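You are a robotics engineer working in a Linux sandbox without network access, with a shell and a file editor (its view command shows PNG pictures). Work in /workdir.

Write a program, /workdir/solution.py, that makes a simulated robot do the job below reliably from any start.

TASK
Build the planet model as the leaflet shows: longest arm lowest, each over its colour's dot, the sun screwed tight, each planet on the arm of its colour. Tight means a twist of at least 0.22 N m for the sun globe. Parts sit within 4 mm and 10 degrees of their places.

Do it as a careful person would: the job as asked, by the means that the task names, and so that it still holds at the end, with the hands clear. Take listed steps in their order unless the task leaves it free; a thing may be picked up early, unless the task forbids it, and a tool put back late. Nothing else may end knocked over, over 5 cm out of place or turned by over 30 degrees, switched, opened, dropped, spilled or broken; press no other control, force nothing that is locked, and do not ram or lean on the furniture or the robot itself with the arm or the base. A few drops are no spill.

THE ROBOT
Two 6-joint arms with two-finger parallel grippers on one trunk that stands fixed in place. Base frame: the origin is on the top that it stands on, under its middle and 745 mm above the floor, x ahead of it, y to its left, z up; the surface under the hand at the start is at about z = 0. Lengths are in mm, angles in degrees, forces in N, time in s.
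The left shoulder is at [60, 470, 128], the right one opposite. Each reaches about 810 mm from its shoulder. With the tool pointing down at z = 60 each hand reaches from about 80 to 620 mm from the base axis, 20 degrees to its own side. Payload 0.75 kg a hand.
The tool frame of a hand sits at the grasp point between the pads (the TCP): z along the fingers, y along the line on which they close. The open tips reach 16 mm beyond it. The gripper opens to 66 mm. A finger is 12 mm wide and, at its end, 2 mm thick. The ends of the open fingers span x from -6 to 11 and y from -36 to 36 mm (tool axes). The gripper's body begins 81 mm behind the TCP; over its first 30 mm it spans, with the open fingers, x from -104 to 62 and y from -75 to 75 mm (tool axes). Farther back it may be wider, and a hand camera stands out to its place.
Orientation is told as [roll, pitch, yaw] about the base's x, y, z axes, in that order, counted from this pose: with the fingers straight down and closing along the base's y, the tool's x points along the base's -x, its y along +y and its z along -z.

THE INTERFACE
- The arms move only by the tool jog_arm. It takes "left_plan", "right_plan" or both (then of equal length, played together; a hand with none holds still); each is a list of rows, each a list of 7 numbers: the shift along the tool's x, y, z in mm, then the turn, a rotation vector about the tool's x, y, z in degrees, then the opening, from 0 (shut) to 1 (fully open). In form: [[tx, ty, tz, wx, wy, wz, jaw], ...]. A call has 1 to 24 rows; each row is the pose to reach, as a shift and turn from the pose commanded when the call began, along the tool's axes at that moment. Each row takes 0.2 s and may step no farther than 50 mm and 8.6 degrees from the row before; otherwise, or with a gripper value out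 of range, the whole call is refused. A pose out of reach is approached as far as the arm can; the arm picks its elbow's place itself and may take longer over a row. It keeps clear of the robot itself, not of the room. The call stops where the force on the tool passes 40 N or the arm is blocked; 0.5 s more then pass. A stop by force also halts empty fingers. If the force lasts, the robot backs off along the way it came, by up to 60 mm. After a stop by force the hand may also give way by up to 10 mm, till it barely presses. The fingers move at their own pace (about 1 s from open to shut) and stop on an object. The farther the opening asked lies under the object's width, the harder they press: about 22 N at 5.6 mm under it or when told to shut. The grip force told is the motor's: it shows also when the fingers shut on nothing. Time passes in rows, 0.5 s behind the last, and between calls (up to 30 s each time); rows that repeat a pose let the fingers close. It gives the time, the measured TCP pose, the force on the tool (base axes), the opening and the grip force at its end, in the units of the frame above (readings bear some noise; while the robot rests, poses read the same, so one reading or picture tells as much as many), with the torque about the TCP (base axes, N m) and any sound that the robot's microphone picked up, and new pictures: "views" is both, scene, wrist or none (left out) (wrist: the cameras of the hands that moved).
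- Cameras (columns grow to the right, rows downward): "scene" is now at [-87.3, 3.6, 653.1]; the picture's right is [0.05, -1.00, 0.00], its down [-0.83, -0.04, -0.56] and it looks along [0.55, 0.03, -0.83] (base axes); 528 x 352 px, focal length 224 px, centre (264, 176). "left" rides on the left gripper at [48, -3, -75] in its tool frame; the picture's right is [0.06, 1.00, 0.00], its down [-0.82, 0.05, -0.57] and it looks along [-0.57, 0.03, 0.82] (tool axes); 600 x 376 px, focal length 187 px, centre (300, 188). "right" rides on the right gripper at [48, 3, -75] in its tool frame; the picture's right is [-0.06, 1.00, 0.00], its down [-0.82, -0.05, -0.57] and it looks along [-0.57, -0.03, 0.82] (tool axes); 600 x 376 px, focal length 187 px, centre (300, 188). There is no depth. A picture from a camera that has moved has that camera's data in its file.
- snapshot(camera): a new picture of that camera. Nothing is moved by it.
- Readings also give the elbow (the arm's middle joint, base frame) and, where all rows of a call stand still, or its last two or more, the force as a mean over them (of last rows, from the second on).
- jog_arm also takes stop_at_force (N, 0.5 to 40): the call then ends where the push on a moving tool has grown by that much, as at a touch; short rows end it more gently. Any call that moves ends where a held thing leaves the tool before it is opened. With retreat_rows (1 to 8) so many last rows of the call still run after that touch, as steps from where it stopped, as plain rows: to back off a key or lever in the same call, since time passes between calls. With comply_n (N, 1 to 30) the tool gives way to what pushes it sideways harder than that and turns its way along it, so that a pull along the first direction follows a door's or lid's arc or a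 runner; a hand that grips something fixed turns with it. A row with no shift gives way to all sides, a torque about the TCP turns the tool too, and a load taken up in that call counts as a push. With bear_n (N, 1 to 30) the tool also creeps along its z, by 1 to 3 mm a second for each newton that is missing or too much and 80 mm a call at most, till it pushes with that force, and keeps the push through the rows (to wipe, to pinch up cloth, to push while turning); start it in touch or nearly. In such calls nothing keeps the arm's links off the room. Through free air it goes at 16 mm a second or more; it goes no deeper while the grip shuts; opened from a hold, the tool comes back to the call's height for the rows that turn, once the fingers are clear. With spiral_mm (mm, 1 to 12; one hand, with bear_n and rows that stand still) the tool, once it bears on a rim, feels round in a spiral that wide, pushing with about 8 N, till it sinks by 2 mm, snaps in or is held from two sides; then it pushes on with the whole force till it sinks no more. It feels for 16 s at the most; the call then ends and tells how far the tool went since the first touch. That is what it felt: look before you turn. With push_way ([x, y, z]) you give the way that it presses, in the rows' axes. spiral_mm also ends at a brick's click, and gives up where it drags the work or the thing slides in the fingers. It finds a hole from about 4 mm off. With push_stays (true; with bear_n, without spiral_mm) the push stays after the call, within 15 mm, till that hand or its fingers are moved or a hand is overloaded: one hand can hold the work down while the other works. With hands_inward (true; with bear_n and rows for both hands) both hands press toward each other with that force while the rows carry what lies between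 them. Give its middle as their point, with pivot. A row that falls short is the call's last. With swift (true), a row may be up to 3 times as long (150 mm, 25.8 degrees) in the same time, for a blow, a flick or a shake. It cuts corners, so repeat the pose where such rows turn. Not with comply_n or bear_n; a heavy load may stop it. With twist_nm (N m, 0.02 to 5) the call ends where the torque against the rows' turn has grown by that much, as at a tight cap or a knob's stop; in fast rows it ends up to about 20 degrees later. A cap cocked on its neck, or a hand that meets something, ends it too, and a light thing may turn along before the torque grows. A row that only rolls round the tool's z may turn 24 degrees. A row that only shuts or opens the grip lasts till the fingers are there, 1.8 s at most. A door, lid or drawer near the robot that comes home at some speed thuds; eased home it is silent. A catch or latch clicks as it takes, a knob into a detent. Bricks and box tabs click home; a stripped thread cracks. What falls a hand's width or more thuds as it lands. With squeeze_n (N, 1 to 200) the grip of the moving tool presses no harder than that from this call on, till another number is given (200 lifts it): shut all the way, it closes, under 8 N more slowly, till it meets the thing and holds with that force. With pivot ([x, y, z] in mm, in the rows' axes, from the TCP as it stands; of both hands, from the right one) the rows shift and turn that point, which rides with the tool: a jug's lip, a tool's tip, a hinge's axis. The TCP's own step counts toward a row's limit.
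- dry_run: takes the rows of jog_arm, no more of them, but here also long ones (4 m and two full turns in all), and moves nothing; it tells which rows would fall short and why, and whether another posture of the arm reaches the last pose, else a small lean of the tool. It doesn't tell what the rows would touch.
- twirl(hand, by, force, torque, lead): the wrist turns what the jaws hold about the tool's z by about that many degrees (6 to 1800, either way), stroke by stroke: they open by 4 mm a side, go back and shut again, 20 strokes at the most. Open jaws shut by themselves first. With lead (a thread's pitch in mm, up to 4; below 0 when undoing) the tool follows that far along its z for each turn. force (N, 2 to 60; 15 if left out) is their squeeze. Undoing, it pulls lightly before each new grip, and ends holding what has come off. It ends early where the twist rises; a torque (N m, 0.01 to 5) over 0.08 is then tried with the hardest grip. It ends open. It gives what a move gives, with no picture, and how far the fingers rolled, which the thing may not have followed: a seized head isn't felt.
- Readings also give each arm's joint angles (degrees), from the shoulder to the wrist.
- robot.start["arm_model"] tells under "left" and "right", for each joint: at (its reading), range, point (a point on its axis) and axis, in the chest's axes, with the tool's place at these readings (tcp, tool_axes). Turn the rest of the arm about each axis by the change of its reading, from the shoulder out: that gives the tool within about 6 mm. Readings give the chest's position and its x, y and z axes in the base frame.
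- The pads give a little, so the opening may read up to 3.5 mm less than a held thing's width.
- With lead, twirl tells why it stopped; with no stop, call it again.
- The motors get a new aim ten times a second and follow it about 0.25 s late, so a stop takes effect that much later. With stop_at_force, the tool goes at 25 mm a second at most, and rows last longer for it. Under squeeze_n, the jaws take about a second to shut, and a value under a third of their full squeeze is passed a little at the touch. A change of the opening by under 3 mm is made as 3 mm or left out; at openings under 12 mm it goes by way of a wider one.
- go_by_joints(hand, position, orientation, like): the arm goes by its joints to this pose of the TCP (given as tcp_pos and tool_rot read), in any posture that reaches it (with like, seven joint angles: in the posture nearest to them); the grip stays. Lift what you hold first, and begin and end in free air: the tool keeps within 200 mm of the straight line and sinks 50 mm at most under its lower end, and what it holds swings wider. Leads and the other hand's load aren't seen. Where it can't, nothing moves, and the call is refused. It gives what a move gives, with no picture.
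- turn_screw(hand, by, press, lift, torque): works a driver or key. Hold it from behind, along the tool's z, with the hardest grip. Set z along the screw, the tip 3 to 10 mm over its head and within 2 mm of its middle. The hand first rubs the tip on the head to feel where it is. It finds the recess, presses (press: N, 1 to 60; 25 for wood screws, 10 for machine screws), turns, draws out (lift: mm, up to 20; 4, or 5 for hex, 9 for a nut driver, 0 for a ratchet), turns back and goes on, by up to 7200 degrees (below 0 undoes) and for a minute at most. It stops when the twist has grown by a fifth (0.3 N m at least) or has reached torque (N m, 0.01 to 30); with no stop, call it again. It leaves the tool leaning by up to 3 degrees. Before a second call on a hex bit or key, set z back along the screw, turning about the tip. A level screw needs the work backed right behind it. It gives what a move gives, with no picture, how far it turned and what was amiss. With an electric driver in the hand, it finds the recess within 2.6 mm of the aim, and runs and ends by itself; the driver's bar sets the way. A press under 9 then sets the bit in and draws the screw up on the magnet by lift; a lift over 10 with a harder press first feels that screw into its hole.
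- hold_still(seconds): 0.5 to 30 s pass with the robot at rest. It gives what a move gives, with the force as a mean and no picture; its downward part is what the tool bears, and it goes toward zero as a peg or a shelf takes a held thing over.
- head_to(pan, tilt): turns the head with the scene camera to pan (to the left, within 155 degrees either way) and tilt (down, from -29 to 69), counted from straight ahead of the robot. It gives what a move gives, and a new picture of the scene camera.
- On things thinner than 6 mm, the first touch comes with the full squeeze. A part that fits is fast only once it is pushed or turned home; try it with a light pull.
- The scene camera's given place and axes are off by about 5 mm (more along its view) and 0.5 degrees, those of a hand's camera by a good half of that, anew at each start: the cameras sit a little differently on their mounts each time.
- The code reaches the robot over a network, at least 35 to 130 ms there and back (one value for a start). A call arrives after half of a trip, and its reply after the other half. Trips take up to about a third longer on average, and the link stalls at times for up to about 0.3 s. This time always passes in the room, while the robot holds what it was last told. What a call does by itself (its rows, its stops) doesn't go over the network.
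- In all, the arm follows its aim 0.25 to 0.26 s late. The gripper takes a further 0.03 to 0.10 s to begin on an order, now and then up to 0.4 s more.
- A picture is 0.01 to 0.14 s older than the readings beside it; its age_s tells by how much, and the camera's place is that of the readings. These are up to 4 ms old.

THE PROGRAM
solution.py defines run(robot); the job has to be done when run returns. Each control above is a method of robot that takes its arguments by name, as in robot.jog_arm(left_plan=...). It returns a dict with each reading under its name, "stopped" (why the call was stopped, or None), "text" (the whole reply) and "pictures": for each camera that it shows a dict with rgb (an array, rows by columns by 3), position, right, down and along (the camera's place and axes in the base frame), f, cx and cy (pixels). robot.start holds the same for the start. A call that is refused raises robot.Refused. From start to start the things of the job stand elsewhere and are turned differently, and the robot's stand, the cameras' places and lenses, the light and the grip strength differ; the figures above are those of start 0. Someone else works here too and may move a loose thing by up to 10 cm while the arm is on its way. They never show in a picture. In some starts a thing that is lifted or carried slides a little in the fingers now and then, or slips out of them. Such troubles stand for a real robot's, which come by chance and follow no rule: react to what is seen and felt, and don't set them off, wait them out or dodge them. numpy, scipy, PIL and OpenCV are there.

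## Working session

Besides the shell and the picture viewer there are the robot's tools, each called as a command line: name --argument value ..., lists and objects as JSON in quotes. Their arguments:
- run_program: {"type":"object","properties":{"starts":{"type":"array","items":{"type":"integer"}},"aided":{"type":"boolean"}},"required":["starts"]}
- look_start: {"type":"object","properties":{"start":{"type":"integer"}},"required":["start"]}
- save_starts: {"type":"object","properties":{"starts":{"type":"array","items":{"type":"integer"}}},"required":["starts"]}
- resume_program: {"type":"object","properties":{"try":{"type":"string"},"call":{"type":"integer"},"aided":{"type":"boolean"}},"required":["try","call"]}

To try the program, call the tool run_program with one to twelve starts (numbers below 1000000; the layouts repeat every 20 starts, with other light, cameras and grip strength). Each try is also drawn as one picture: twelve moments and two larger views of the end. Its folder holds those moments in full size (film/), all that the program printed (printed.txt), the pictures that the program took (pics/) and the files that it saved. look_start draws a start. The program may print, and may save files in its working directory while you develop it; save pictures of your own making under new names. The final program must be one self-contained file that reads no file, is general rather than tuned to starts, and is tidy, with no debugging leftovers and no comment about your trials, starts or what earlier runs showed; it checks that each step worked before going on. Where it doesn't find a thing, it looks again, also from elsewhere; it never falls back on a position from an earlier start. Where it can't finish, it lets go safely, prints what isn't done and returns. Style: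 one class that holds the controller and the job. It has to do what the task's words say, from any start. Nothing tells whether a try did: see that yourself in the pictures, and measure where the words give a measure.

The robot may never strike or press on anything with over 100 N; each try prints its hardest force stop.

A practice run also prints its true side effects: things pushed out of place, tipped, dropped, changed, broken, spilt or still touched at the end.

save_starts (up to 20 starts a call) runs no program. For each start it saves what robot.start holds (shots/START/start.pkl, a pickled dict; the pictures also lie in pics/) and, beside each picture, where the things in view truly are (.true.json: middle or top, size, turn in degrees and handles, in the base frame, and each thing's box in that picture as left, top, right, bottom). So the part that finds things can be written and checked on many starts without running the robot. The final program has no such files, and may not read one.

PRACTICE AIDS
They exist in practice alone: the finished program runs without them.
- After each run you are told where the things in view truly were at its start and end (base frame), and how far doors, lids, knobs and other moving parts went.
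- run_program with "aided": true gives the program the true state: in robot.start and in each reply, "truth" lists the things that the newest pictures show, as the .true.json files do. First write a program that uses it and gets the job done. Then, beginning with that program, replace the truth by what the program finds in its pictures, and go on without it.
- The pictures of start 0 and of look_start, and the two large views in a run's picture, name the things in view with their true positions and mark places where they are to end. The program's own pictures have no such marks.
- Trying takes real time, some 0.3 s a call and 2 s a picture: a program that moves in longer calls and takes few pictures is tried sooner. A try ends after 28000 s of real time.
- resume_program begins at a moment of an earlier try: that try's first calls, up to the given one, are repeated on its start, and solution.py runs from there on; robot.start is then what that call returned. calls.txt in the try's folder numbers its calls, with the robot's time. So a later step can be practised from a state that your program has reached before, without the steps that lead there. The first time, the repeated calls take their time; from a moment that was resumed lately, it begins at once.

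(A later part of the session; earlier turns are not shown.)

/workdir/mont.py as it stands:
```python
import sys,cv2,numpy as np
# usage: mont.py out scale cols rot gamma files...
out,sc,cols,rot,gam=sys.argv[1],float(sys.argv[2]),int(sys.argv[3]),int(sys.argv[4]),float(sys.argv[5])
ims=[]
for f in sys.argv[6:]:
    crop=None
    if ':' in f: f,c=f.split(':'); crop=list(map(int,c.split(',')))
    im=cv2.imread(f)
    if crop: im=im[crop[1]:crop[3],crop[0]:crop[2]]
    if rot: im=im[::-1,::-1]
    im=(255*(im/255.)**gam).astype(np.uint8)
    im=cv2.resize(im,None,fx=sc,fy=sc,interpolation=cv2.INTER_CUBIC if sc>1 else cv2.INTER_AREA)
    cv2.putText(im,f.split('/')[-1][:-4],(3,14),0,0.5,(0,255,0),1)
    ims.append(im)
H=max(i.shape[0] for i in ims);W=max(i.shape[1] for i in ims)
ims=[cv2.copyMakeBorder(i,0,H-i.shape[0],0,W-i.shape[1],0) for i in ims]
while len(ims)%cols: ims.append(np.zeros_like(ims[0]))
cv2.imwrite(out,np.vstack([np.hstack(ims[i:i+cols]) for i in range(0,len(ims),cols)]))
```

```bash
cd /workdir; cat > dev/kin.py <<'E'
import numpy as np
from scipy.spatial.transform import Rotation as Rot
R0=np.diag([-1.,1,-1])
def rpy2R(r): return Rot.from_euler('xyz',r,degrees=True).as_matrix()@R0
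J=[0,1,3,4,5,6]
class Kin:
    def __init__(s,start,h):
        m=start['arm_model'][h]; c=np.array([0,0,128.])
        s.at=np.radians(m['at'])[J]; s.pt=np.array(m['point'])[J]+c; s.ax=np.array(m['axis'])[J]
        s.ax/=np.linalg.norm(s.ax,axis=1)[:,None]
        s.tcp=np.array(m['tcp'])+c; s.R=Rot.from_matrix(np.array(m['tool_axes']).T).as_matrix()
        s.range=np.radians(m['range'])[J]
    def fk(s,q,jac=False):
        R=np.eye(3); t=np.zeros(3); A=[];P=[]
        for i in range(6):
            A.append(R@s.ax[i]); P.append(R@s.pt[i]+t)
            Q=Rot.from_rotvec(s.ax[i]*(q[i]-s.at[i])).as_matrix()
            t=t+R@(s.pt[i]-Q@s.pt[i]); R=R@Q
        p=R@s.tcp+t; R=R@s.R
        if jac:
            A=np.array(A);P=np.array(P)
            return p,R,np.vstack([np.cross(A,p-P).T,A.T])
        return p,R
    def ik(s,p,R,q):
        q=np.array(q,float)
        for i in range(30):
            p1,R1,Jm=s.fk(q,True)
            e=np.r_[p-p1,Rot.from_matrix(R@R1.T).as_rotvec()]
            d=np.linalg.solve(Jm,e); q+=d*min(1,0.3/max(abs(d).max(),1e-9))
            if abs(d).max()<1e-6: break
        return q
E
cat > tmp/an1.py <<'E'
import sys,pickle; sys.path.insert(0,'dev')
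from kin import *
np.set_printoptions(precision=2,suppress=True,linewidth=200)
L=pickle.load(open(sys.argv[1]+'/log.pkl','rb'))
k=Kin(L[0]['r'],'left'); h='left'
print('wall',L[-1]['wall']-L[0]['wall'])
for e in L[1:]:
    r=e['r']; q=np.radians(r[h+'_joint angles'])[J]
    qm=k.ik(np.array(r[h+'_tcp_pos']),rpy2R(r[h+'_tool_rot']),q)
    qc=k.ik(*e['cmd'][h],q)
    print(e['tag'],e['cmd'][h][0],np.array(r[h+'_tcp_pos'])-e['cmd'][h][0],'q',np.degrees(qm)[[0,1,2,4]],'c-m',np.degrees(qc-qm),'fk',abs(np.degrees(qm-q)).max().round(2))
E
python3 tmp/an1.py runs/004_start0 | cut -c1-170 | head -95
```

```text
wall 130.42600870132446
 [380. 400. 260.] [ 1.  -0.1 -8. ] q [12.43 -4.82 91.05 95.2 ] c-m [-0.11 -0.98 -0.46  0.21  0.06 -0.08] fk 0.05
 [354.  97. 210.] [-1.4  1.7 -4.7] q [52.17 16.29 73.09 81.58] c-m [-0.42 -0.18 -0.54  1.   -0.19 -0.72] fk 0.09
 [354.  97. 170.] [-0.1 -0.4  0.5] q [52.2  16.57 79.42 74.17] c-m [-0.45 -0.11  0.27  1.03 -0.27 -0.78] fk 0.08
ax0 [356.  97. 170.] [-1.6 -0.2 -2.8] q [52.12 16.94 79.46 74.15] c-m [-0.57 -0.23 -0.14  1.01 -0.13 -0.7 ] fk 0.08
ax0 [358.  97. 170.] [-2.6  0.6 -3.7] q [52.   17.02 79.5  74.13] c-m [-0.66 -0.07 -0.55  1.13  0.01 -0.81] fk 0.06
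ax0 [360.  97. 170.] [-2.7  1.3 -4.3] q [51.75 17.16 79.41 74.08] c-m [-0.61  0.05 -0.83  1.12  0.19 -0.77] fk 0.05
ax0 [362.  97. 170.] [-1.8  1.8 -3.3] q [51.46 17.42 78.83 74.39] c-m [-0.52  0.04 -0.63  1.21 -0.   -0.7 ] fk 0.09
ax0 [364.  97. 170.] [-2.2  1.5 -3.5] q [51.32 17.67 78.49 74.48] c-m [-0.58  0.04 -0.68  1.23  0.04 -0.76] fk 0.08
ax0 [366.  97. 170.] [-2.5  1.3 -2.9] q [51.17 17.91 78.03 74.71] c-m [-0.63  0.07 -0.6   1.23 -0.06 -0.8 ] fk 0.11
ax0 [368.  97. 170.] [-2.7  1.7 -3.5] q [50.96 18.09 77.87 74.68] c-m [-0.61  0.15 -0.83  1.23  0.1  -0.79] fk 0.07
ax0 [366.  97. 170.] [-0.2  1.1 -2.8] q [50.96 18.23 77.52 74.88] c-m [-0.41 -0.26 -0.09  1.2  -0.23 -0.58] fk 0.08
ax0 [364.  97. 170.] [ 1.8  1.1 -2.8] q [50.96 18.23 77.52 74.88] c-m [-0.22 -0.51  0.29  1.16 -0.36 -0.37] fk 0.08
ax0 [362.  97. 170.] [ 2.   1.1 -4.1] q [51.14 18.23 77.73 74.97] c-m [-0.2  -0.77  0.46  1.16 -0.58 -0.35] fk 0.17
ax0 [360.  97. 170.] [ 2.   0.9 -6.9] q [51.35 18.21 78.29 74.65] c-m [-0.21 -1.01  0.29  1.16 -0.38 -0.38] fk 0.05
ax0 [358.  97. 170.] [ 1.7  0.4 -9.2] q [51.58 18.19 78.73 74.42] c-m [-0.24 -1.24  0.22  1.06 -0.28 -0.38] fk 0.07
ax0 [356.  97. 170.] [  1.7  -0.3 -10. ] q [51.84 18.14 78.96 74.35] c-m [-0.29 -1.44  0.37  1.07 -0.33 -0.43] fk 0.07
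ax0 [354.  97. 170.] [  1.7  -0.2 -12.3] q [52.03 18.21 79.26 74.39] c-m [-0.28 -1.75  0.43  1.06 -0.48 -0.42] fk 0.09
ax0 [352.  97. 170.] [  1.8   0.  -15. ] q [52.21 18.22 79.73 74.21] c-m [-0.25 -2.01  0.32  1.05 -0.42 -0.39] fk 0.11
ax0 [350.  97. 170.] [  2.    0.2 -17.5] q [52.37 18.24 80.15 74.06] c-m [-0.21 -2.28  0.26  1.03 -0.39 -0.35] fk 0.15
ax0 [348.  97. 170.] [  1.8  -0.4 -17.6] q [52.64 18.08 80.43 73.97] c-m [-0.28 -2.36  0.35  1.03 -0.41 -0.42] fk 0.07
ax0 [346.  97. 170.] [  1.8  -0.1 -17.5] q [52.82 17.72 80.95 73.7 ] c-m [-0.25 -2.24  0.18  1.02 -0.25 -0.4 ] fk 0.08
ax0 [344.  97. 170.] [  2.8  -0.1 -16.9] q [52.93 17.58 81.04 73.75] c-m [-0.14 -2.34  0.44  1.   -0.41 -0.28] fk 0.06
ax0 [342.  97. 170.] [  2.1  -0.2 -17. ] q [53.21 17.28 81.51 73.59] c-m [-0.22 -2.28  0.31  1.   -0.36 -0.36] fk 0.08
ax0 [340.  97. 170.] [  1.9   0.2 -17. ] q [53.41 17.03 81.88 73.58] c-m [-0.2  -2.26  0.29  0.99 -0.45 -0.35] fk 0.09
ax0 [342.  97. 170.] [ -0.2   0.2 -17. ] q [53.42 17.01 81.9  73.57] c-m [-0.43 -2.02 -0.07  1.03 -0.34 -0.58] fk 0.1
ax0 [344.  97. 170.] [ -1.9   0.4 -17. ] q [53.42 17.02 81.89 73.58] c-m [-0.64 -1.78 -0.41  1.17 -0.24 -0.82] fk 0.11
ax0 [346.  97. 170.] [ -2.6   0.9 -16.2] q [53.25 17.   81.77 73.61] c-m [-0.67 -1.53 -0.64  1.19 -0.16 -0.86] fk 0.13
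ax0 [348.  97. 170.] [ -1.8   2.  -15.5] q [52.87 17.01 81.65 73.52] c-m [-0.51 -1.29 -0.87  1.18  0.04 -0.69] fk 0.05
ax0 [350.  97. 170.] [ -1.    1.7 -12.3] q [52.61 16.96 81.14 73.56] c-m [-0.45 -1.   -0.73  1.18  0.11 -0.64] fk 0.05
ax0 [352.  97. 170.] [-0.8  1.5 -9.9] q [52.45 16.99 80.67 73.71] c-m [-0.49 -0.79 -0.61  1.3   0.08 -0.71] fk 0.07
ax0 [354.  97. 170.] [-1.4  1.9 -8.2] q [52.26 16.92 80.47 73.77] c-m [-0.52 -0.47 -0.78  1.29  0.13 -0.63] fk 0.08
ax1 [354.  99. 170.] [-0.5  0.3 -8.2] q [52.14 16.97 80.4  73.79] c-m [-0.55 -0.83 -0.24  1.3  -0.04 -0.67] fk 0.05
ax1 [354. 101. 170.] [ 0.8 -0.9 -8.1] q [51.94 17.   80.33 73.82] c-m [-0.52 -1.17  0.28  1.3  -0.21 -0.63] fk 0.07
ax1 [354. 103. 170.] [ 0.2 -1.6 -9.6] q [51.9  16.96 80.64 73.85] c-m [-0.64 -1.44  0.42  1.32 -0.38 -0.76] fk 0.06
ax1 [354. 105. 170.] [  0.8  -1.8 -11. ] q [51.66 16.93 80.94 73.78] c-m [-0.56 -1.72  0.57  1.23 -0.45 -0.75] fk 0.09
ax1 [354. 107. 170.] [  1.   -1.4 -14.3] q [51.44 17.01 81.41 73.72] c-m [-0.52 -2.1   0.55  1.23 -0.54 -0.71] fk 0.09
ax1 [354. 109. 170.] [  1.3  -2.1 -15.2] q [51.31 16.94 81.68 73.62] c-m [-0.55 -2.34  0.72  1.24 -0.57 -0.75] fk 0.08
ax1 [354. 111. 170.] [  0.8  -1.5 -16.5] q [51.15 16.65 82.34 73.45] c-m [-0.56 -2.36  0.5   1.25 -0.53 -0.76] fk 0.06
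ax1 [354. 109. 170.] [  0.7   0.6 -16.5] q [51.15 16.62 82.38 73.43] c-m [-0.39 -2.03  0.02  1.22 -0.39 -0.59] fk 0.06
ax1 [354. 107. 170.] [  0.6   2.4 -16.5] q [51.18 16.64 82.35 73.44] c-m [-0.25 -1.74 -0.39  1.2  -0.26 -0.44] fk 0.05
ax1 [354. 105. 170.] [ -0.1   2.3 -14.7] q [51.42 16.62 82.06 73.46] c-m [-0.32 -1.41 -0.54  1.2  -0.14 -0.52] fk 0.08
ax1 [354. 103. 170.] [  0.2   3.2 -13.5] q [51.48 16.6  81.9  73.35] c-m [-0.22 -1.08 -0.83  1.17  0.12 -0.4 ] fk 0.1
ax1 [354. 101. 170.] [  0.1   2.6 -10.8] q [51.7  16.64 81.35 73.46] c-m [-0.27 -0.81 -0.74  1.18  0.15 -0.46] fk 0.07
ax1 [354.  99. 170.] [ 0.   3.2 -8.7] q [51.77 16.59 81.05 73.51] c-m [-0.19 -0.45 -0.9   1.05  0.25 -0.34] fk 0.09
ax1 [354.  97. 170.] [ 0.1  2.8 -5. ] q [51.96 16.61 80.34 73.8 ] c-m [-0.21 -0.16 -0.65  1.05  0.11 -0.36] fk 0.05
ax1 [354.  95. 170.] [-0.7  2.7 -4.3] q [52.21 16.76 80.   73.89] c-m [-0.3   0.01 -0.78  1.06  0.16 -0.45] fk 0.1
ax1 [354.  93. 170.] [-0.2  2.8 -4.6] q [52.31 17.13 79.51 74.02] c-m [-0.24 -0.04 -0.76  1.05  0.19 -0.38] fk 0.09
ax1 [354.  91. 170.] [-0.9  2.7 -3.8] q [52.54 17.29 79.13 74.14] c-m [-0.32  0.11 -0.85  1.06  0.22 -0.46] fk 0.06
ax1 [354.  89. 170.] [-0.5  3.8 -4. ] q [52.57 17.49 78.87 74.2 ] c-m [-0.19  0.24 -1.07  1.04  0.32 -0.33] fk 0.07
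ax1 [354.  87. 170.] [-0.3  3.9 -4.4] q [52.7  17.9  78.33 74.44] c-m [-0.16  0.15 -1.01  1.03  0.24 -0.29] fk 0.07
ax1 [354.  85. 170.] [-1.   3.7 -4.8] q [52.94 18.17 77.99 74.51] c-m [-0.25  0.2  -1.16  1.04  0.34 -0.38] fk 0.07
ax1 [354.  83. 170.] [-1.   3.5 -5.2] q [53.11 18.61 77.4  74.77] c-m [-0.26  0.09 -1.07  1.04  0.25 -0.39] fk 0.1
ax1 [354.  85. 170.] [-1.   1.5 -5.2] q [53.11 18.61 77.4  74.77] c-m [-0.41 -0.23 -0.57  1.07  0.08 -0.55] fk 0.1
ax1 [354.  87. 170.] [-1.  -0.5 -5.2] q [53.11 18.61 77.4  74.77] c-m [-0.57 -0.56 -0.08  1.1  -0.08 -0.71] fk 0.1
ax1 [354.  89. 170.] [-0.5 -1.3 -6.5] q [52.96 18.64 77.58 74.75] c-m [-0.58 -0.91  0.22  1.1  -0.23 -0.72] fk 0.12
ax1 [354.  91. 170.] [-0.6 -0.9 -9. ] q [52.79 18.57 78.12 74.67] c-m [-0.56 -1.17  0.16  1.09 -0.31 -0.7 ] fk 0.06
ax1 [354.  93. 170.] [  0.7  -0.6 -10.7] q [52.52 18.54 78.48 74.55] c-m [-0.45 -1.45  0.28  1.18 -0.34 -0.62] fk 0.06
ax1 [354.  95. 170.] [  0.   -1.2 -13.5] q [52.48 18.58 78.93 74.46] c-m [-0.57 -1.81  0.3   1.2  -0.41 -0.75] fk 0.07
ax1 [354.  97. 170.] [  0.5  -1.2 -16.2] q [52.27 18.6  79.39 74.28] c-m [-0.53 -2.14  0.3   1.2  -0.37 -0.7 ] fk 0.11
ax2 [354.  97. 172.] [  0.9  -0.9 -18.2] q [52.21 18.6  79.39 74.28] c-m [-0.46 -2.19 -0.02  1.19 -0.01 -0.64] fk 0.11
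ax2 [354.  97. 174.] [  0.3   0.  -20.6] q [52.2  18.53 79.55 74.38] c-m [-0.45 -2.16 -0.5   1.18  0.25 -0.62] fk 0.12
ax2 [354.  97. 176.] [ -0.4   1.  -22.2] q [52.19 18.48 79.52 74.76] c-m [-0.44 -2.14 -0.81  1.18  0.24 -0.61] fk 0.05
ax2 [354.  97. 178.] [ -0.5   1.4 -22.6] q [52.17 18.5  79.17 75.29] c-m [-0.42 -2.19 -0.79  1.17  0.08 -0.57] fk 0.08
ax2 [354.  97. 180.] [ -0.3   0.7 -21.9] q [52.2  18.49 78.67 75.7 ] c-m [-0.46 -2.22 -0.62  1.18  0.03 -0.6 ] fk 0.1
ax2 [354.  97. 182.] [ -0.5   0.9 -23. ] q [52.21 18.48 78.5  75.98] c-m [-0.46 -2.24 -0.79  1.17  0.13 -0.6 ] fk 0.06
ax2 [354.  97. 184.] [ -0.3   1.  -22.9] q [52.18 18.44 78.16 76.36] c-m [-0.43 -2.23 -0.8   1.17  0.11 -0.56] fk 0.09
ax2 [354.  97. 182.] [ -0.3   1.  -20.7] q [52.18 18.44 78.13 76.4 ] c-m [-0.43 -2.19 -0.42  1.17 -0.29 -0.56] fk 0.09
ax2 [354.  97. 180.] [  0.2   0.4 -18.7] q [52.18 18.46 78.11 76.19] c-m [-0.43 -2.19 -0.07  1.17 -0.45 -0.56] fk 0.09
ax2 [354.  97. 178.] [  1.1  -0.5 -16.7] q [52.16 18.44 78.18 75.74] c-m [-0.41 -2.13  0.2   1.17 -0.38 -0.55] fk 0.06
ax2 [354.  97. 176.] [  1.2  -1.  -15.3] q [52.19 18.47 78.25 75.54] c-m [-0.44 -2.14  0.47  1.18 -0.54 -0.59] fk 0.07
ax2 [354.  97. 174.] [  1.3  -0.6 -15.6] q [52.18 18.48 78.68 75.1 ] c-m [-0.44 -2.1   0.36  1.27 -0.46 -0.52] fk 0.08
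ax2 [354.  97. 172.] [  1.6  -0.5 -14.2] q [52.15 18.45 78.86 74.85] c-m [-0.4  -2.03  0.51  1.26 -0.59 -0.48] fk 0.07
ax2 [354.  97. 170.] [  1.7  -0.7 -13.9] q [52.15 18.4  79.27 74.28] c-m [-0.4  -1.94  0.42  1.27 -0.38 -0.5 ] fk 0.07
ax2 [354.  97. 168.] [  2.   -0.8 -13.8] q [52.13 18.44 79.59 73.83] c-m [-0.38 -1.94  0.42  1.27 -0.29 -0.49] fk 0.07
ax2 [354.  97. 166.] [  1.4  -0.2 -14. ] q [52.14 18.4  80.06 73.49] c-m [-0.4  -1.85  0.26  1.27 -0.32 -0.51] fk 0.07
ax2 [354.  97. 164.] [  1.5  -0.3 -13.8] q [52.1  18.41 80.4  73.04] c-m [-0.35 -1.82  0.24  1.17 -0.23 -0.44] fk 0.11
ax2 [354.  97. 162.] [  1.8  -0.7 -12.1] q [52.1  18.45 80.4  72.9 ] c-m [-0.35 -1.81  0.54  1.17 -0.44 -0.45] fk 0.11
ax2 [354.  97. 160.] [  1.5  -0.4 -12.1] q [52.1  18.43 80.82 72.5 ] c-m [-0.36 -1.73  0.43  1.17 -0.4  -0.46] fk 0.09
ax2 [354.  97. 158.] [  2.1  -0.9 -10.4] q [52.08 18.46 80.86 72.24] c-m [-0.34 -1.71  0.7   1.17 -0.5  -0.45] fk 0.11
ax2 [354.  97. 156.] [ 1.7 -1.1 -9.9] q [52.14 18.43 81.21 71.82] c-m [-0.39 -1.61  0.65  1.18 -0.44 -0.51] fk 0.04
ax2 [354.  97. 158.] [  1.7  -1.1 -11.9] q [52.14 18.43 81.21 71.82] c-m [-0.39 -1.67  0.35  1.18 -0.08 -0.51] fk 0.04
ax2 [354.  97. 160.] [  1.5  -0.9 -13.9] q [52.14 18.44 81.18 71.94] c-m [-0.4  -1.74  0.07  1.18  0.16 -0.52] fk 0.04
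ax2 [354.  97. 162.] [  1.1   0.  -16.2] q [52.11 18.46 81.18 72.22] c-m [-0.37 -1.81 -0.23  1.17  0.24 -0.48] fk 0.08
ax2 [354.  97. 164.] [  0.1   1.6 -18.3] q [52.09 18.43 81.2  72.73] c-m [-0.34 -1.83 -0.57  1.17  0.09 -0.44] fk 0.11
ax2 [354.  97. 166.] [ -0.3   1.8 -19.5] q [52.16 18.45 80.99 73.11] c-m [-0.41 -1.91 -0.67  1.28  0.06 -0.53] fk 0.07
ax2 [354.  97. 168.] [ -0.1   1.7 -19.8] q [52.15 18.44 80.69 73.43] c-m [-0.4  -1.94 -0.67  1.27  0.11 -0.51] fk 0.07
ax2 [354.  97. 170.] [  0.    1.5 -20.1] q [52.15 18.43 80.37 73.76] c-m [-0.4  -1.97 -0.68  1.27  0.15 -0.51] fk 0.07
hold [354.  97. 170.] [ -0.1   1.6 -20. ] q [52.15 18.4  80.4  73.76] c-m [-0.4  -1.94 -0.71  1.27  0.14 -0.51] fk 0.07
hold [354.  97. 170.] [ -0.1   1.6 -20. ] q [52.15 18.4  80.4  73.76] c-m [-0.4  -1.94 -0.71  1.27  0.14 -0.51] fk 0.07
hold [354.  97. 170.] [ -0.1   1.6 -20. ] q [52.15 18.4  80.4  73.76] c-m [-0.4  -1.94 -0.71  1.27  0.14 -0.51] fk 0.07
rot0 [354.  97. 170.] [ -0.8   1.1 -19.9] q [51.91 18.38 80.39 73.78] c-m [-0.62 -1.93 -0.7   1.54  0.14 -0.89] fk 0.02
rot0 [354.  97. 170.] [ -1.3   0.8 -19.9] q [51.51 18.37 80.41 73.77] c-m [-0.67 -1.9  -0.72  1.49  0.16 -1.12] fk 0.06
rot0 [354.  97. 170.] [ -0.3   0.9 -18.9] q [50.93 18.47 80.09 74.04] c-m [-0.54 -1.97 -0.4   1.44 -0.07 -0.59] fk 0.11
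rot0 [354.  97. 170.] [  0.1   0.1 -17.8] q [50.47 18.49 79.88 74.07] c-m [-0.54 -1.97 -0.2   1.38 -0.05 -0.77] fk 0.12
```

```bash
cd /workdir; head -3 runs/004_start5/printed.txt; python3 -c "
import pickle
for s in range(20):
    d=pickle.load(open(f'shots/{s}/start.pkl','rb'))
    print(s,d['left_tcp_pos'],d['left_tool_rot'],d['right_tcp_pos'],d['right_tool_rot'],d['head pan, tilt'],d['pictures']['left']['f'],d['pictures']['right']['f'],d['pictures']['scene']['f'],d['chest position'])
"; ls runs/004_start0/pics/*.png | tail -16; P=$(ls runs/004_start0/pics/*.png | tail -14| head -6); python3 mont.py tmp/a.png 1.4 2 1 0.75 $P;  P=$(ls runs/004_start0/pics/*.png | tail -8); python3 mont.py tmp/b.png 1.2 2 1 0.75 $P
```

```text
 left [380. 400. 260.] -> [378.1, 400.2, 257.8] [0.8, 0.6, 0.1] [-2.6, 1.2, -5.7] 65.9 None 2.2
 left [266. 121. 210.] -> [262.7, 125.3, 202.6] [1.0, -8.9, -59.2] [-4.2, 8.5, -2.1] 65.9 None 4.8
 left [266. 121. 170.] -> [264.4, 122.7, 168.8] [1.0, -9.7, -59.5] [0.4, -0.5, 4.1] 65.9 None 6.0
0 [399.2, 603.5, 203.4] [-0.7, 2.0, 0.0] [374.5, -367.1, 300.8] [-0.2, 0.5, 0.1] [2.8, 56.3] 187.2 187.2 224.3 [0.1, -0.2, 128.1]
1 [397.1, 470.1, 296.5] [-0.1, 0.6, -0.1] [364.5, -381.3, 300.7] [-0.3, 0.6, 0.0] [-2.2, 58.8] 187.2 187.2 215.0 [0.1, -0.0, 127.9]
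2 [394.9, 469.9, 203.4] [0.1, 0.8, 0.1] [395.1, -470.8, 203.7] [0.0, 0.7, 0.0] [5.0, 50.3] 187.2 187.2 248.6 [-0.0, 0.1, 127.9]
3 [351.4, 48.0, 215.0] [0.8, 0.5, -0.1] [285.2, -211.8, 318.1] [-0.5, 0.3, 0.0] [7.4, 58.7] 187.2 187.2 254.2 [-0.2, 0.1, 128.2]
4 [410.9, 566.3, 200.7] [-0.5, 2.0, 0.0] [277.4, -396.0, 313.1] [-0.3, 0.5, 0.0] [6.9, 53.2] 187.2 187.2 252.1 [-0.1, -0.2, 128.0]
5 [383.6, 640.8, 259.8] [-1.0, 2.0, 0.0] [284.6, -211.8, 310.2] [-0.5, 0.4, 0.0] [15.4, 62.1] 187.2 187.2 262.1 [0.0, -0.1, 128.1]
6 [407.9, 577.2, 216.4] [-0.6, 2.3, -0.1] [343.9, -406.6, 303.4] [-0.3, 0.4, -0.1] [3.9, 61.3] 187.2 187.2 215.0 [-0.1, -0.0, 127.7]
7 [290.2, -5.4, 214.8] [0.8, 0.4, -0.1] [313.0, -460.4, 310.3] [-0.1, 0.5, -0.2] [-4.8, 53.5] 187.2 187.2 222.3 [-0.1, 0.0, 128.0]
8 [396.4, 469.3, 247.1] [0.1, 0.7, 0.0] [334.6, -470.4, 252.2] [-0.1, 0.5, 0.3] [-2.7, 60.0] 187.2 187.2 226.1 [-0.1, -0.0, 128.1]
9 [396.2, 470.6, 254.9] [0.0, 0.6, -0.1] [333.8, -400.8, 258.1] [-0.3, 0.5, 0.0] [5.7, 55.4] 187.2 187.2 251.8 [0.2, -0.0, 127.9]
10 [395.6, 470.9, 203.7] [0.0, 0.6, -0.1] [307.9, -327.2, 328.3] [-0.3, 0.4, 0.0] [2.9, 59.4] 187.2 187.2 244.1 [0.0, 0.3, 128.0]
11 [373.8, 654.2, 205.8] [-1.0, 1.9, 0.1] [295.9, -195.4, 294.3] [-0.6, 0.4, 0.0] [10.4, 62.8] 187.2 187.2 227.5 [0.0, -0.1, 128.0]
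12 [289.9, 9.7, 215.2] [0.8, 0.5, -0.1] [329.9, -341.7, 303.8] [-0.1, 0.5, -0.1] [-0.6, 58.4] 187.2 187.2 229.0 [0.1, -0.0, 128.0]
13 [396.9, 469.4, 290.3] [0.1, 0.7, 0.0] [320.0, -340.3, 296.0] [0.0, 0.5, 0.0] [9.3, 58.7] 187.2 187.2 206.0 [-0.2, 0.1, 128.1]
14 [403.4, 590.1, 205.2] [-0.6, 2.0, 0.0] [274.1, -316.6, 343.4] [-0.5, 0.4, 0.1] [10.1, 59.0] 187.2 187.2 244.7 [0.0, 0.1, 128.0]
15 [395.7, 469.1, 234.7] [0.1, 0.7, 0.0] [313.9, -399.5, 239.1] [-0.2, 0.4, 0.0] [9.9, 49.4] 187.2 187.2 206.6 [-0.0, -0.0, 127.9]
16 [395.6, 469.5, 238.9] [0.1, 0.6, -0.3] [413.1, -341.2, 243.1] [-0.5, 0.6, 0.1] [15.4, 59.0] 187.2 187.2 221.0 [0.1, -0.2, 128.0]
17 [396.8, 470.6, 276.0] [0.0, 0.6, 0.0] [335.3, -477.0, 280.3] [-0.1, 0.7, -0.1] [4.7, 66.7] 187.2 187.2 211.7 [0.0, -0.1, 128.0]
18 [348.1, 67.0, 215.2] [0.7, 0.5, -0.1] [417.2, -327.4, 242.9] [-0.4, 0.7, 0.0] [7.7, 64.1] 187.2 187.2 230.4 [0.1, 0.1, 128.0]
19 [386.7, 630.7, 203.6] [-0.9, 1.8, 0.0] [288.9, -205.5, 318.5] [-0.5, 0.4, 0.0] [13.4, 59.7] 187.2 187.2 209.7 [-0.3, -0.0, 128.0]
runs/004_start0/pics/145_left.png
runs/004_start0/pics/154_left.png
runs/004_start0/pics/160_left.png
runs/004_start0/pics/161_left.png
runs/004_start0/pics/163_left.png
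runs/004_start0/pics/164_left.png
runs/004_start0/pics/165_left.png
runs/004_start0/pics/168_left.png
runs/004_start0/pics/169_left.png
runs/004_start0/pics/170_left.png
runs/004_start0/pics/172_left.png
runs/004_start0/pics/173_left.png
runs/004_start0/pics/175_left.png
runs/004_start0/pics/176_left.png
runs/004_start0/pics/178_left.png
runs/004_start0/pics/179_left.png
```

View /workdir/tmp/a.png

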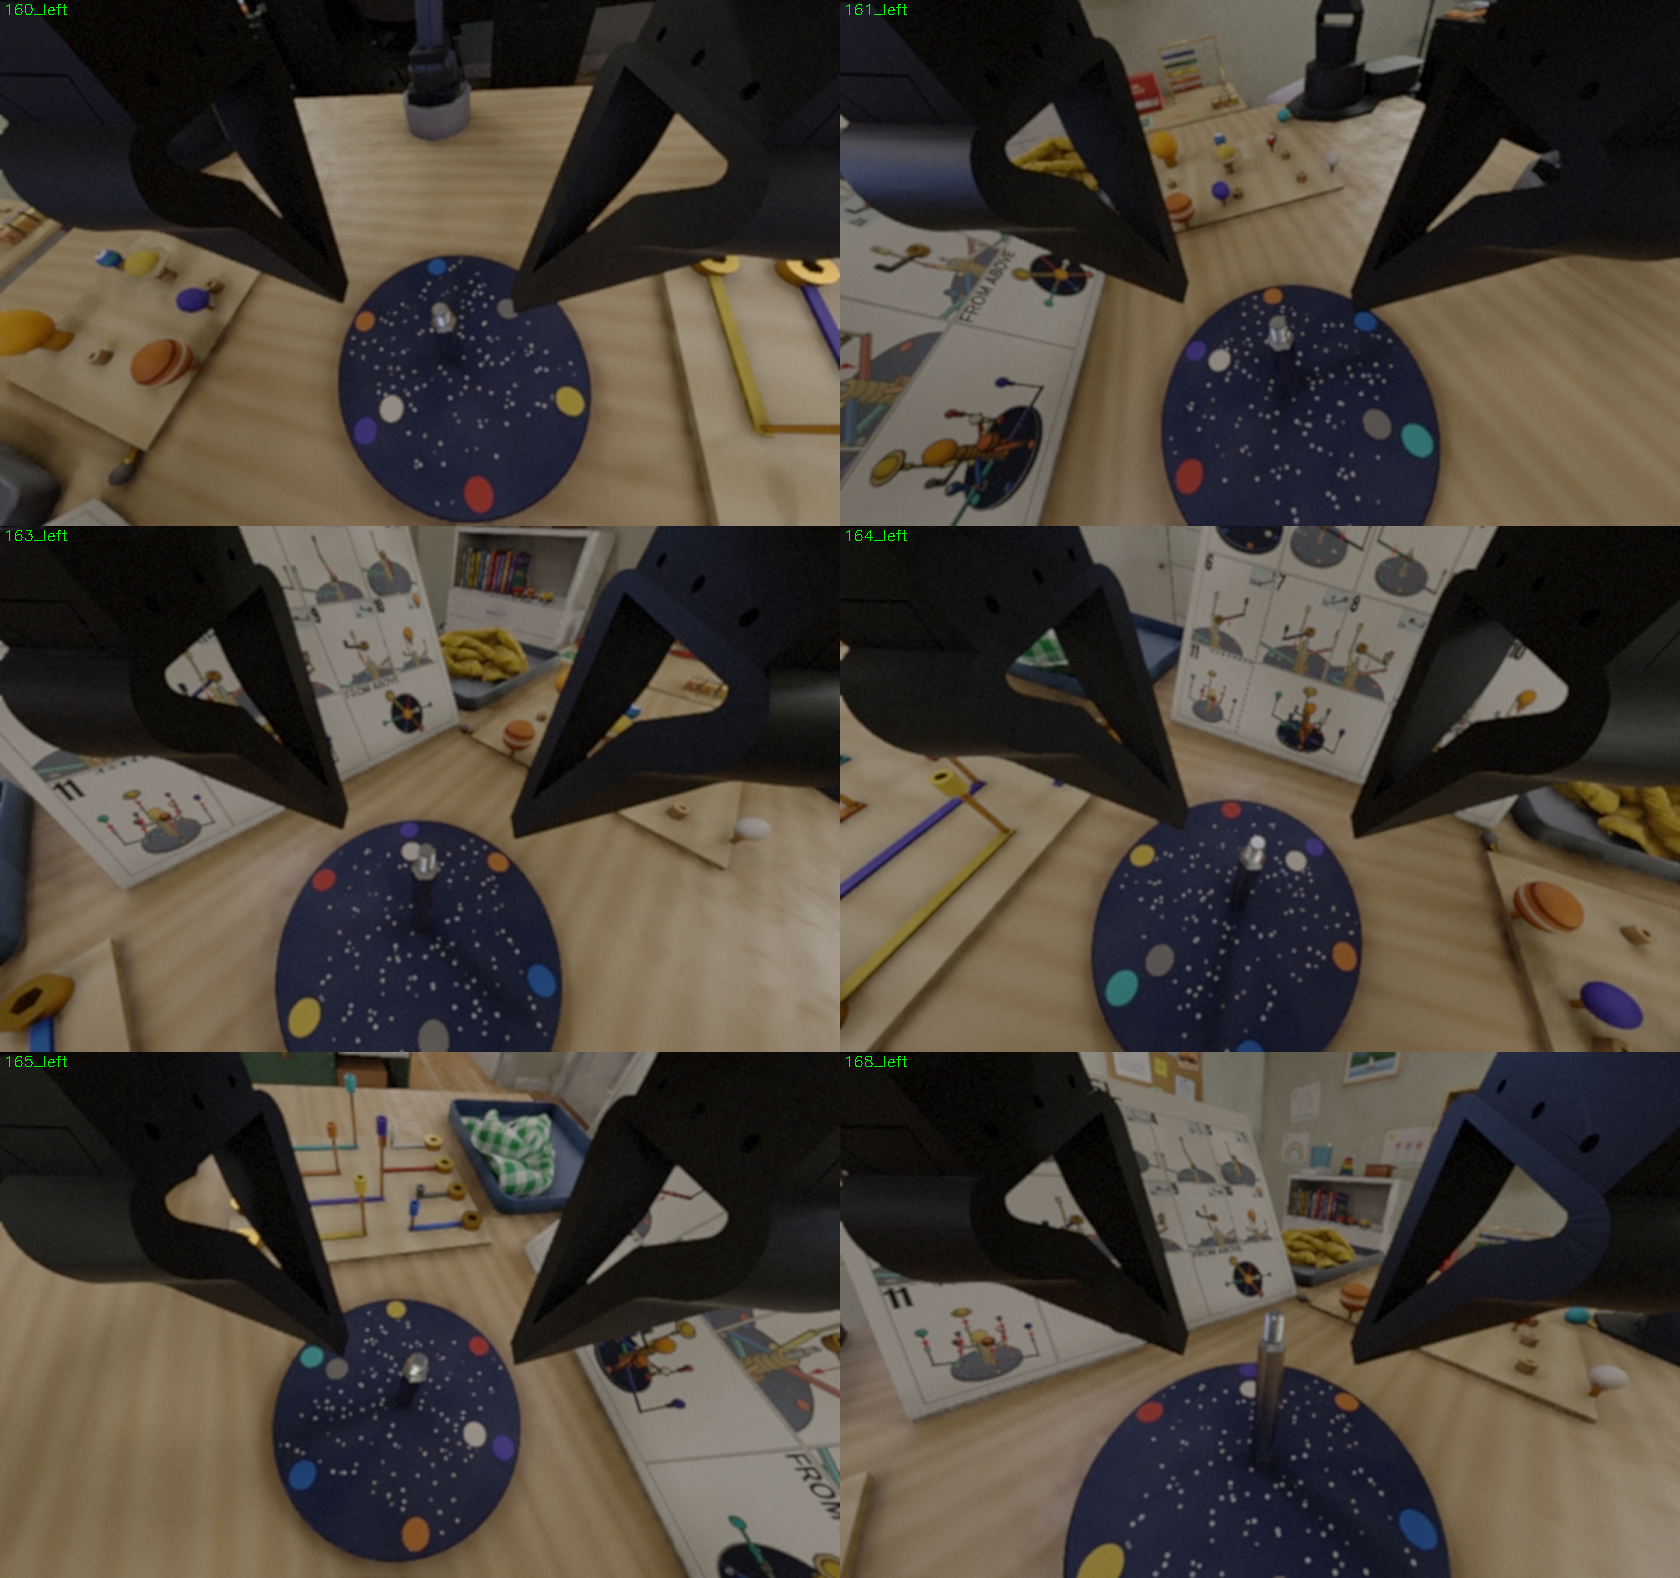

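View /workdir/tmp/b.png

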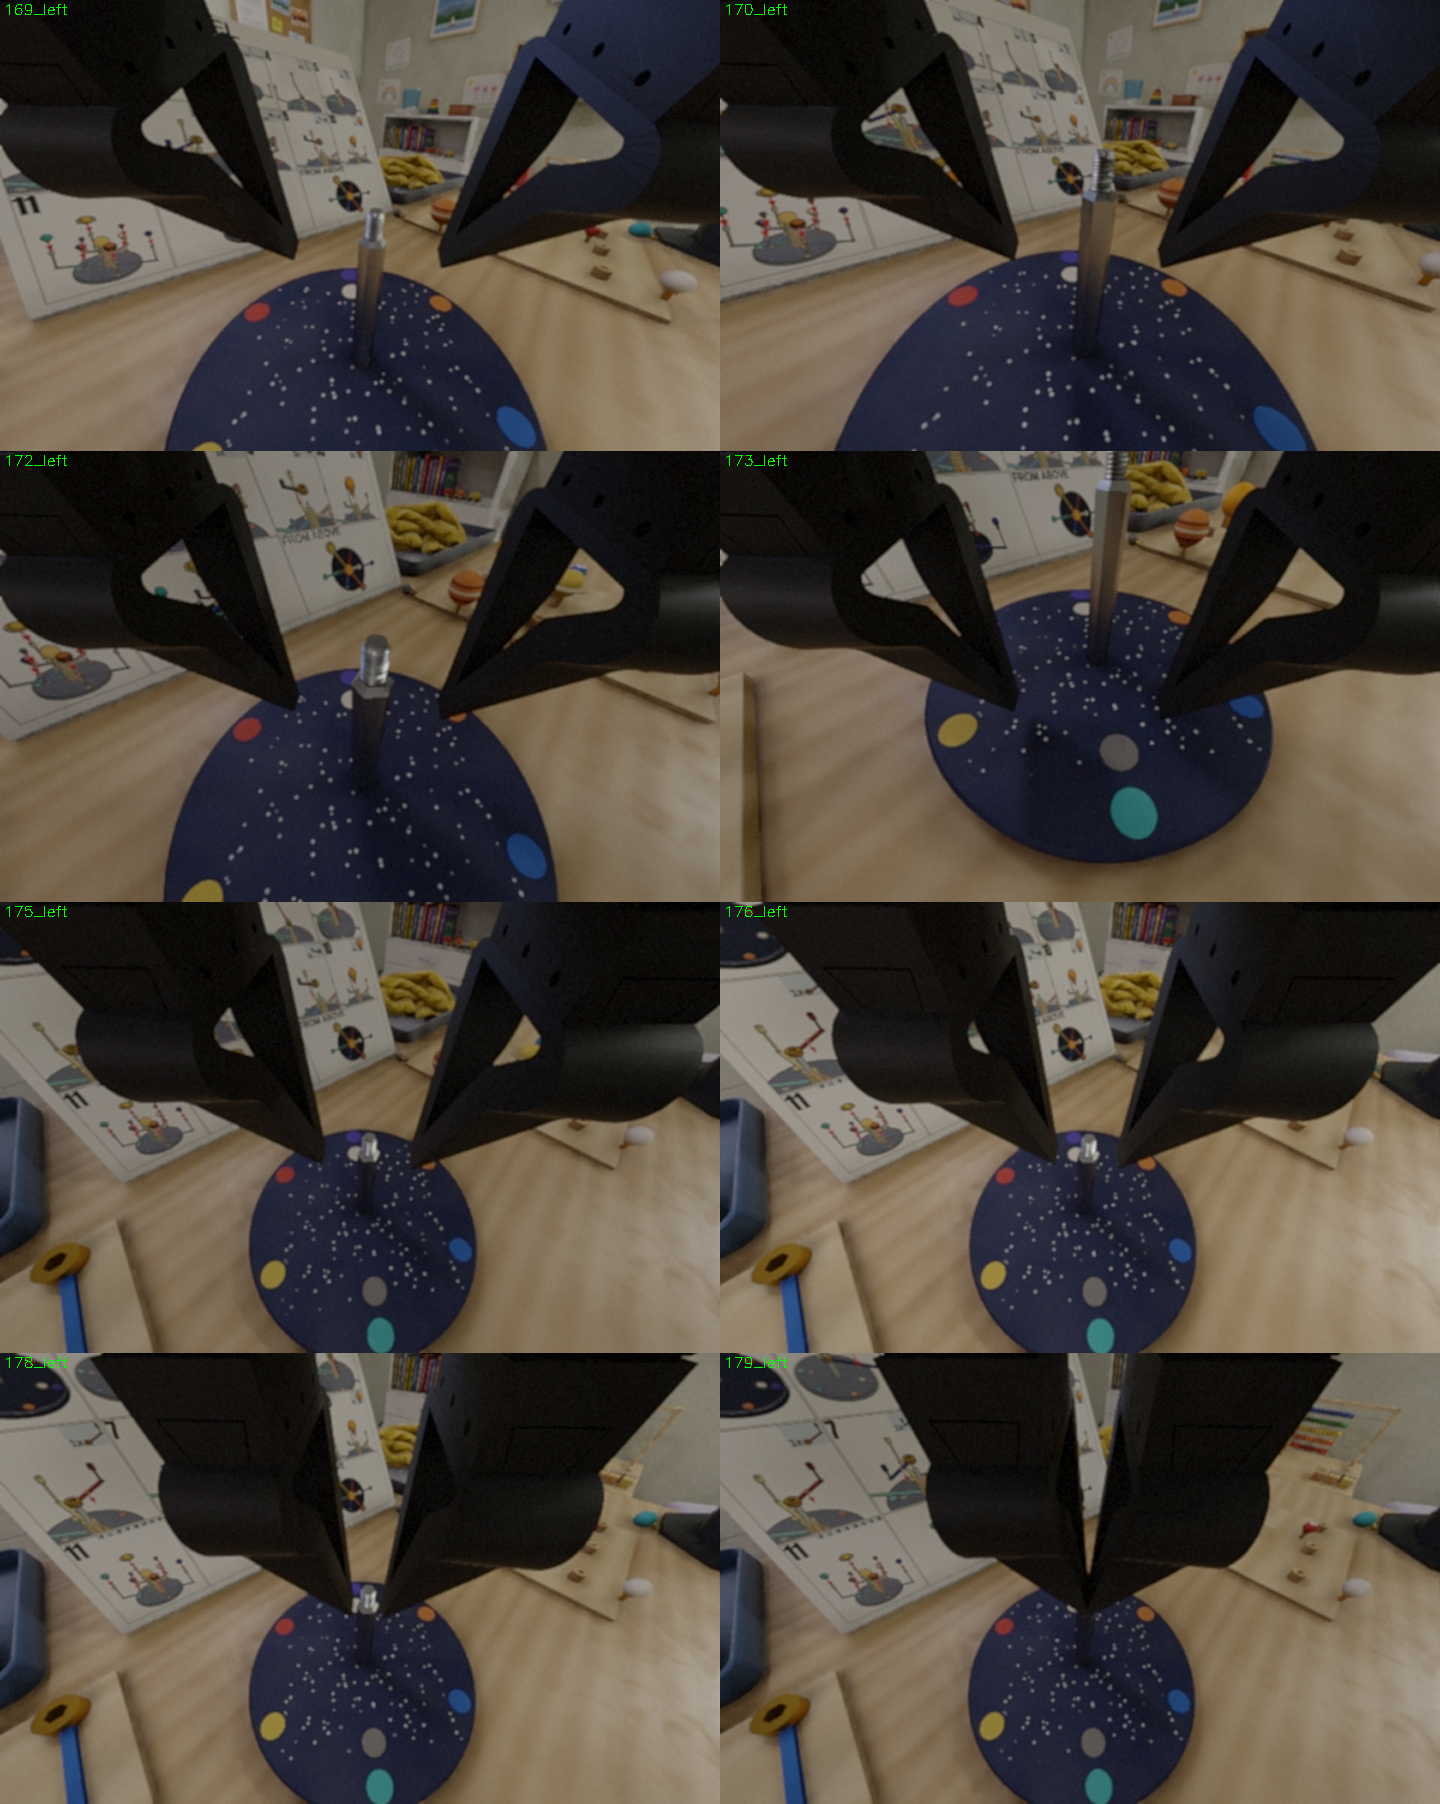

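```bash
cd /workdir; cat > tmp/rect.py <<'E'
import sys,pickle,cv2; sys.path.insert(0,'dev')
from kin import *
out=[]
for s in range(20):
    import json
    d=pickle.load(open(f'shots/{s}/start.pkl','rb')); p=d['pictures']['scene']
    t=json.load(open(f'shots/{s}/pics/000_scene.true.json'))['things'][0]
    a=np.radians(t['yaw']); g=np.mgrid[-120:120,-120:120].astype(float); X,Y=g[1],-g[0]
    W=np.stack([t['centre'][0]+X*np.cos(a)-Y*np.sin(a),t['centre'][1]+X*np.sin(a)+Y*np.cos(a),0*X+12],-1)-p['position']
    z=W@p['along']; u=W@p['right']/z*p['f']+p['cx']-.5; v=W@p['down']/z*p['f']+p['cy']-.5
    out.append(cv2.remap(p['rgb'],u.astype('f'),v.astype('f'),cv2.INTER_CUBIC))
g=np.vstack([np.hstack(out[i*5:i*5+5]) for i in range(4)])
cv2.imwrite('tmp/a.png',(255*(g[...,::-1]/255)**.7).astype('u1'))
E
python3 tmp/rect.py
```

```text
(no output)
```

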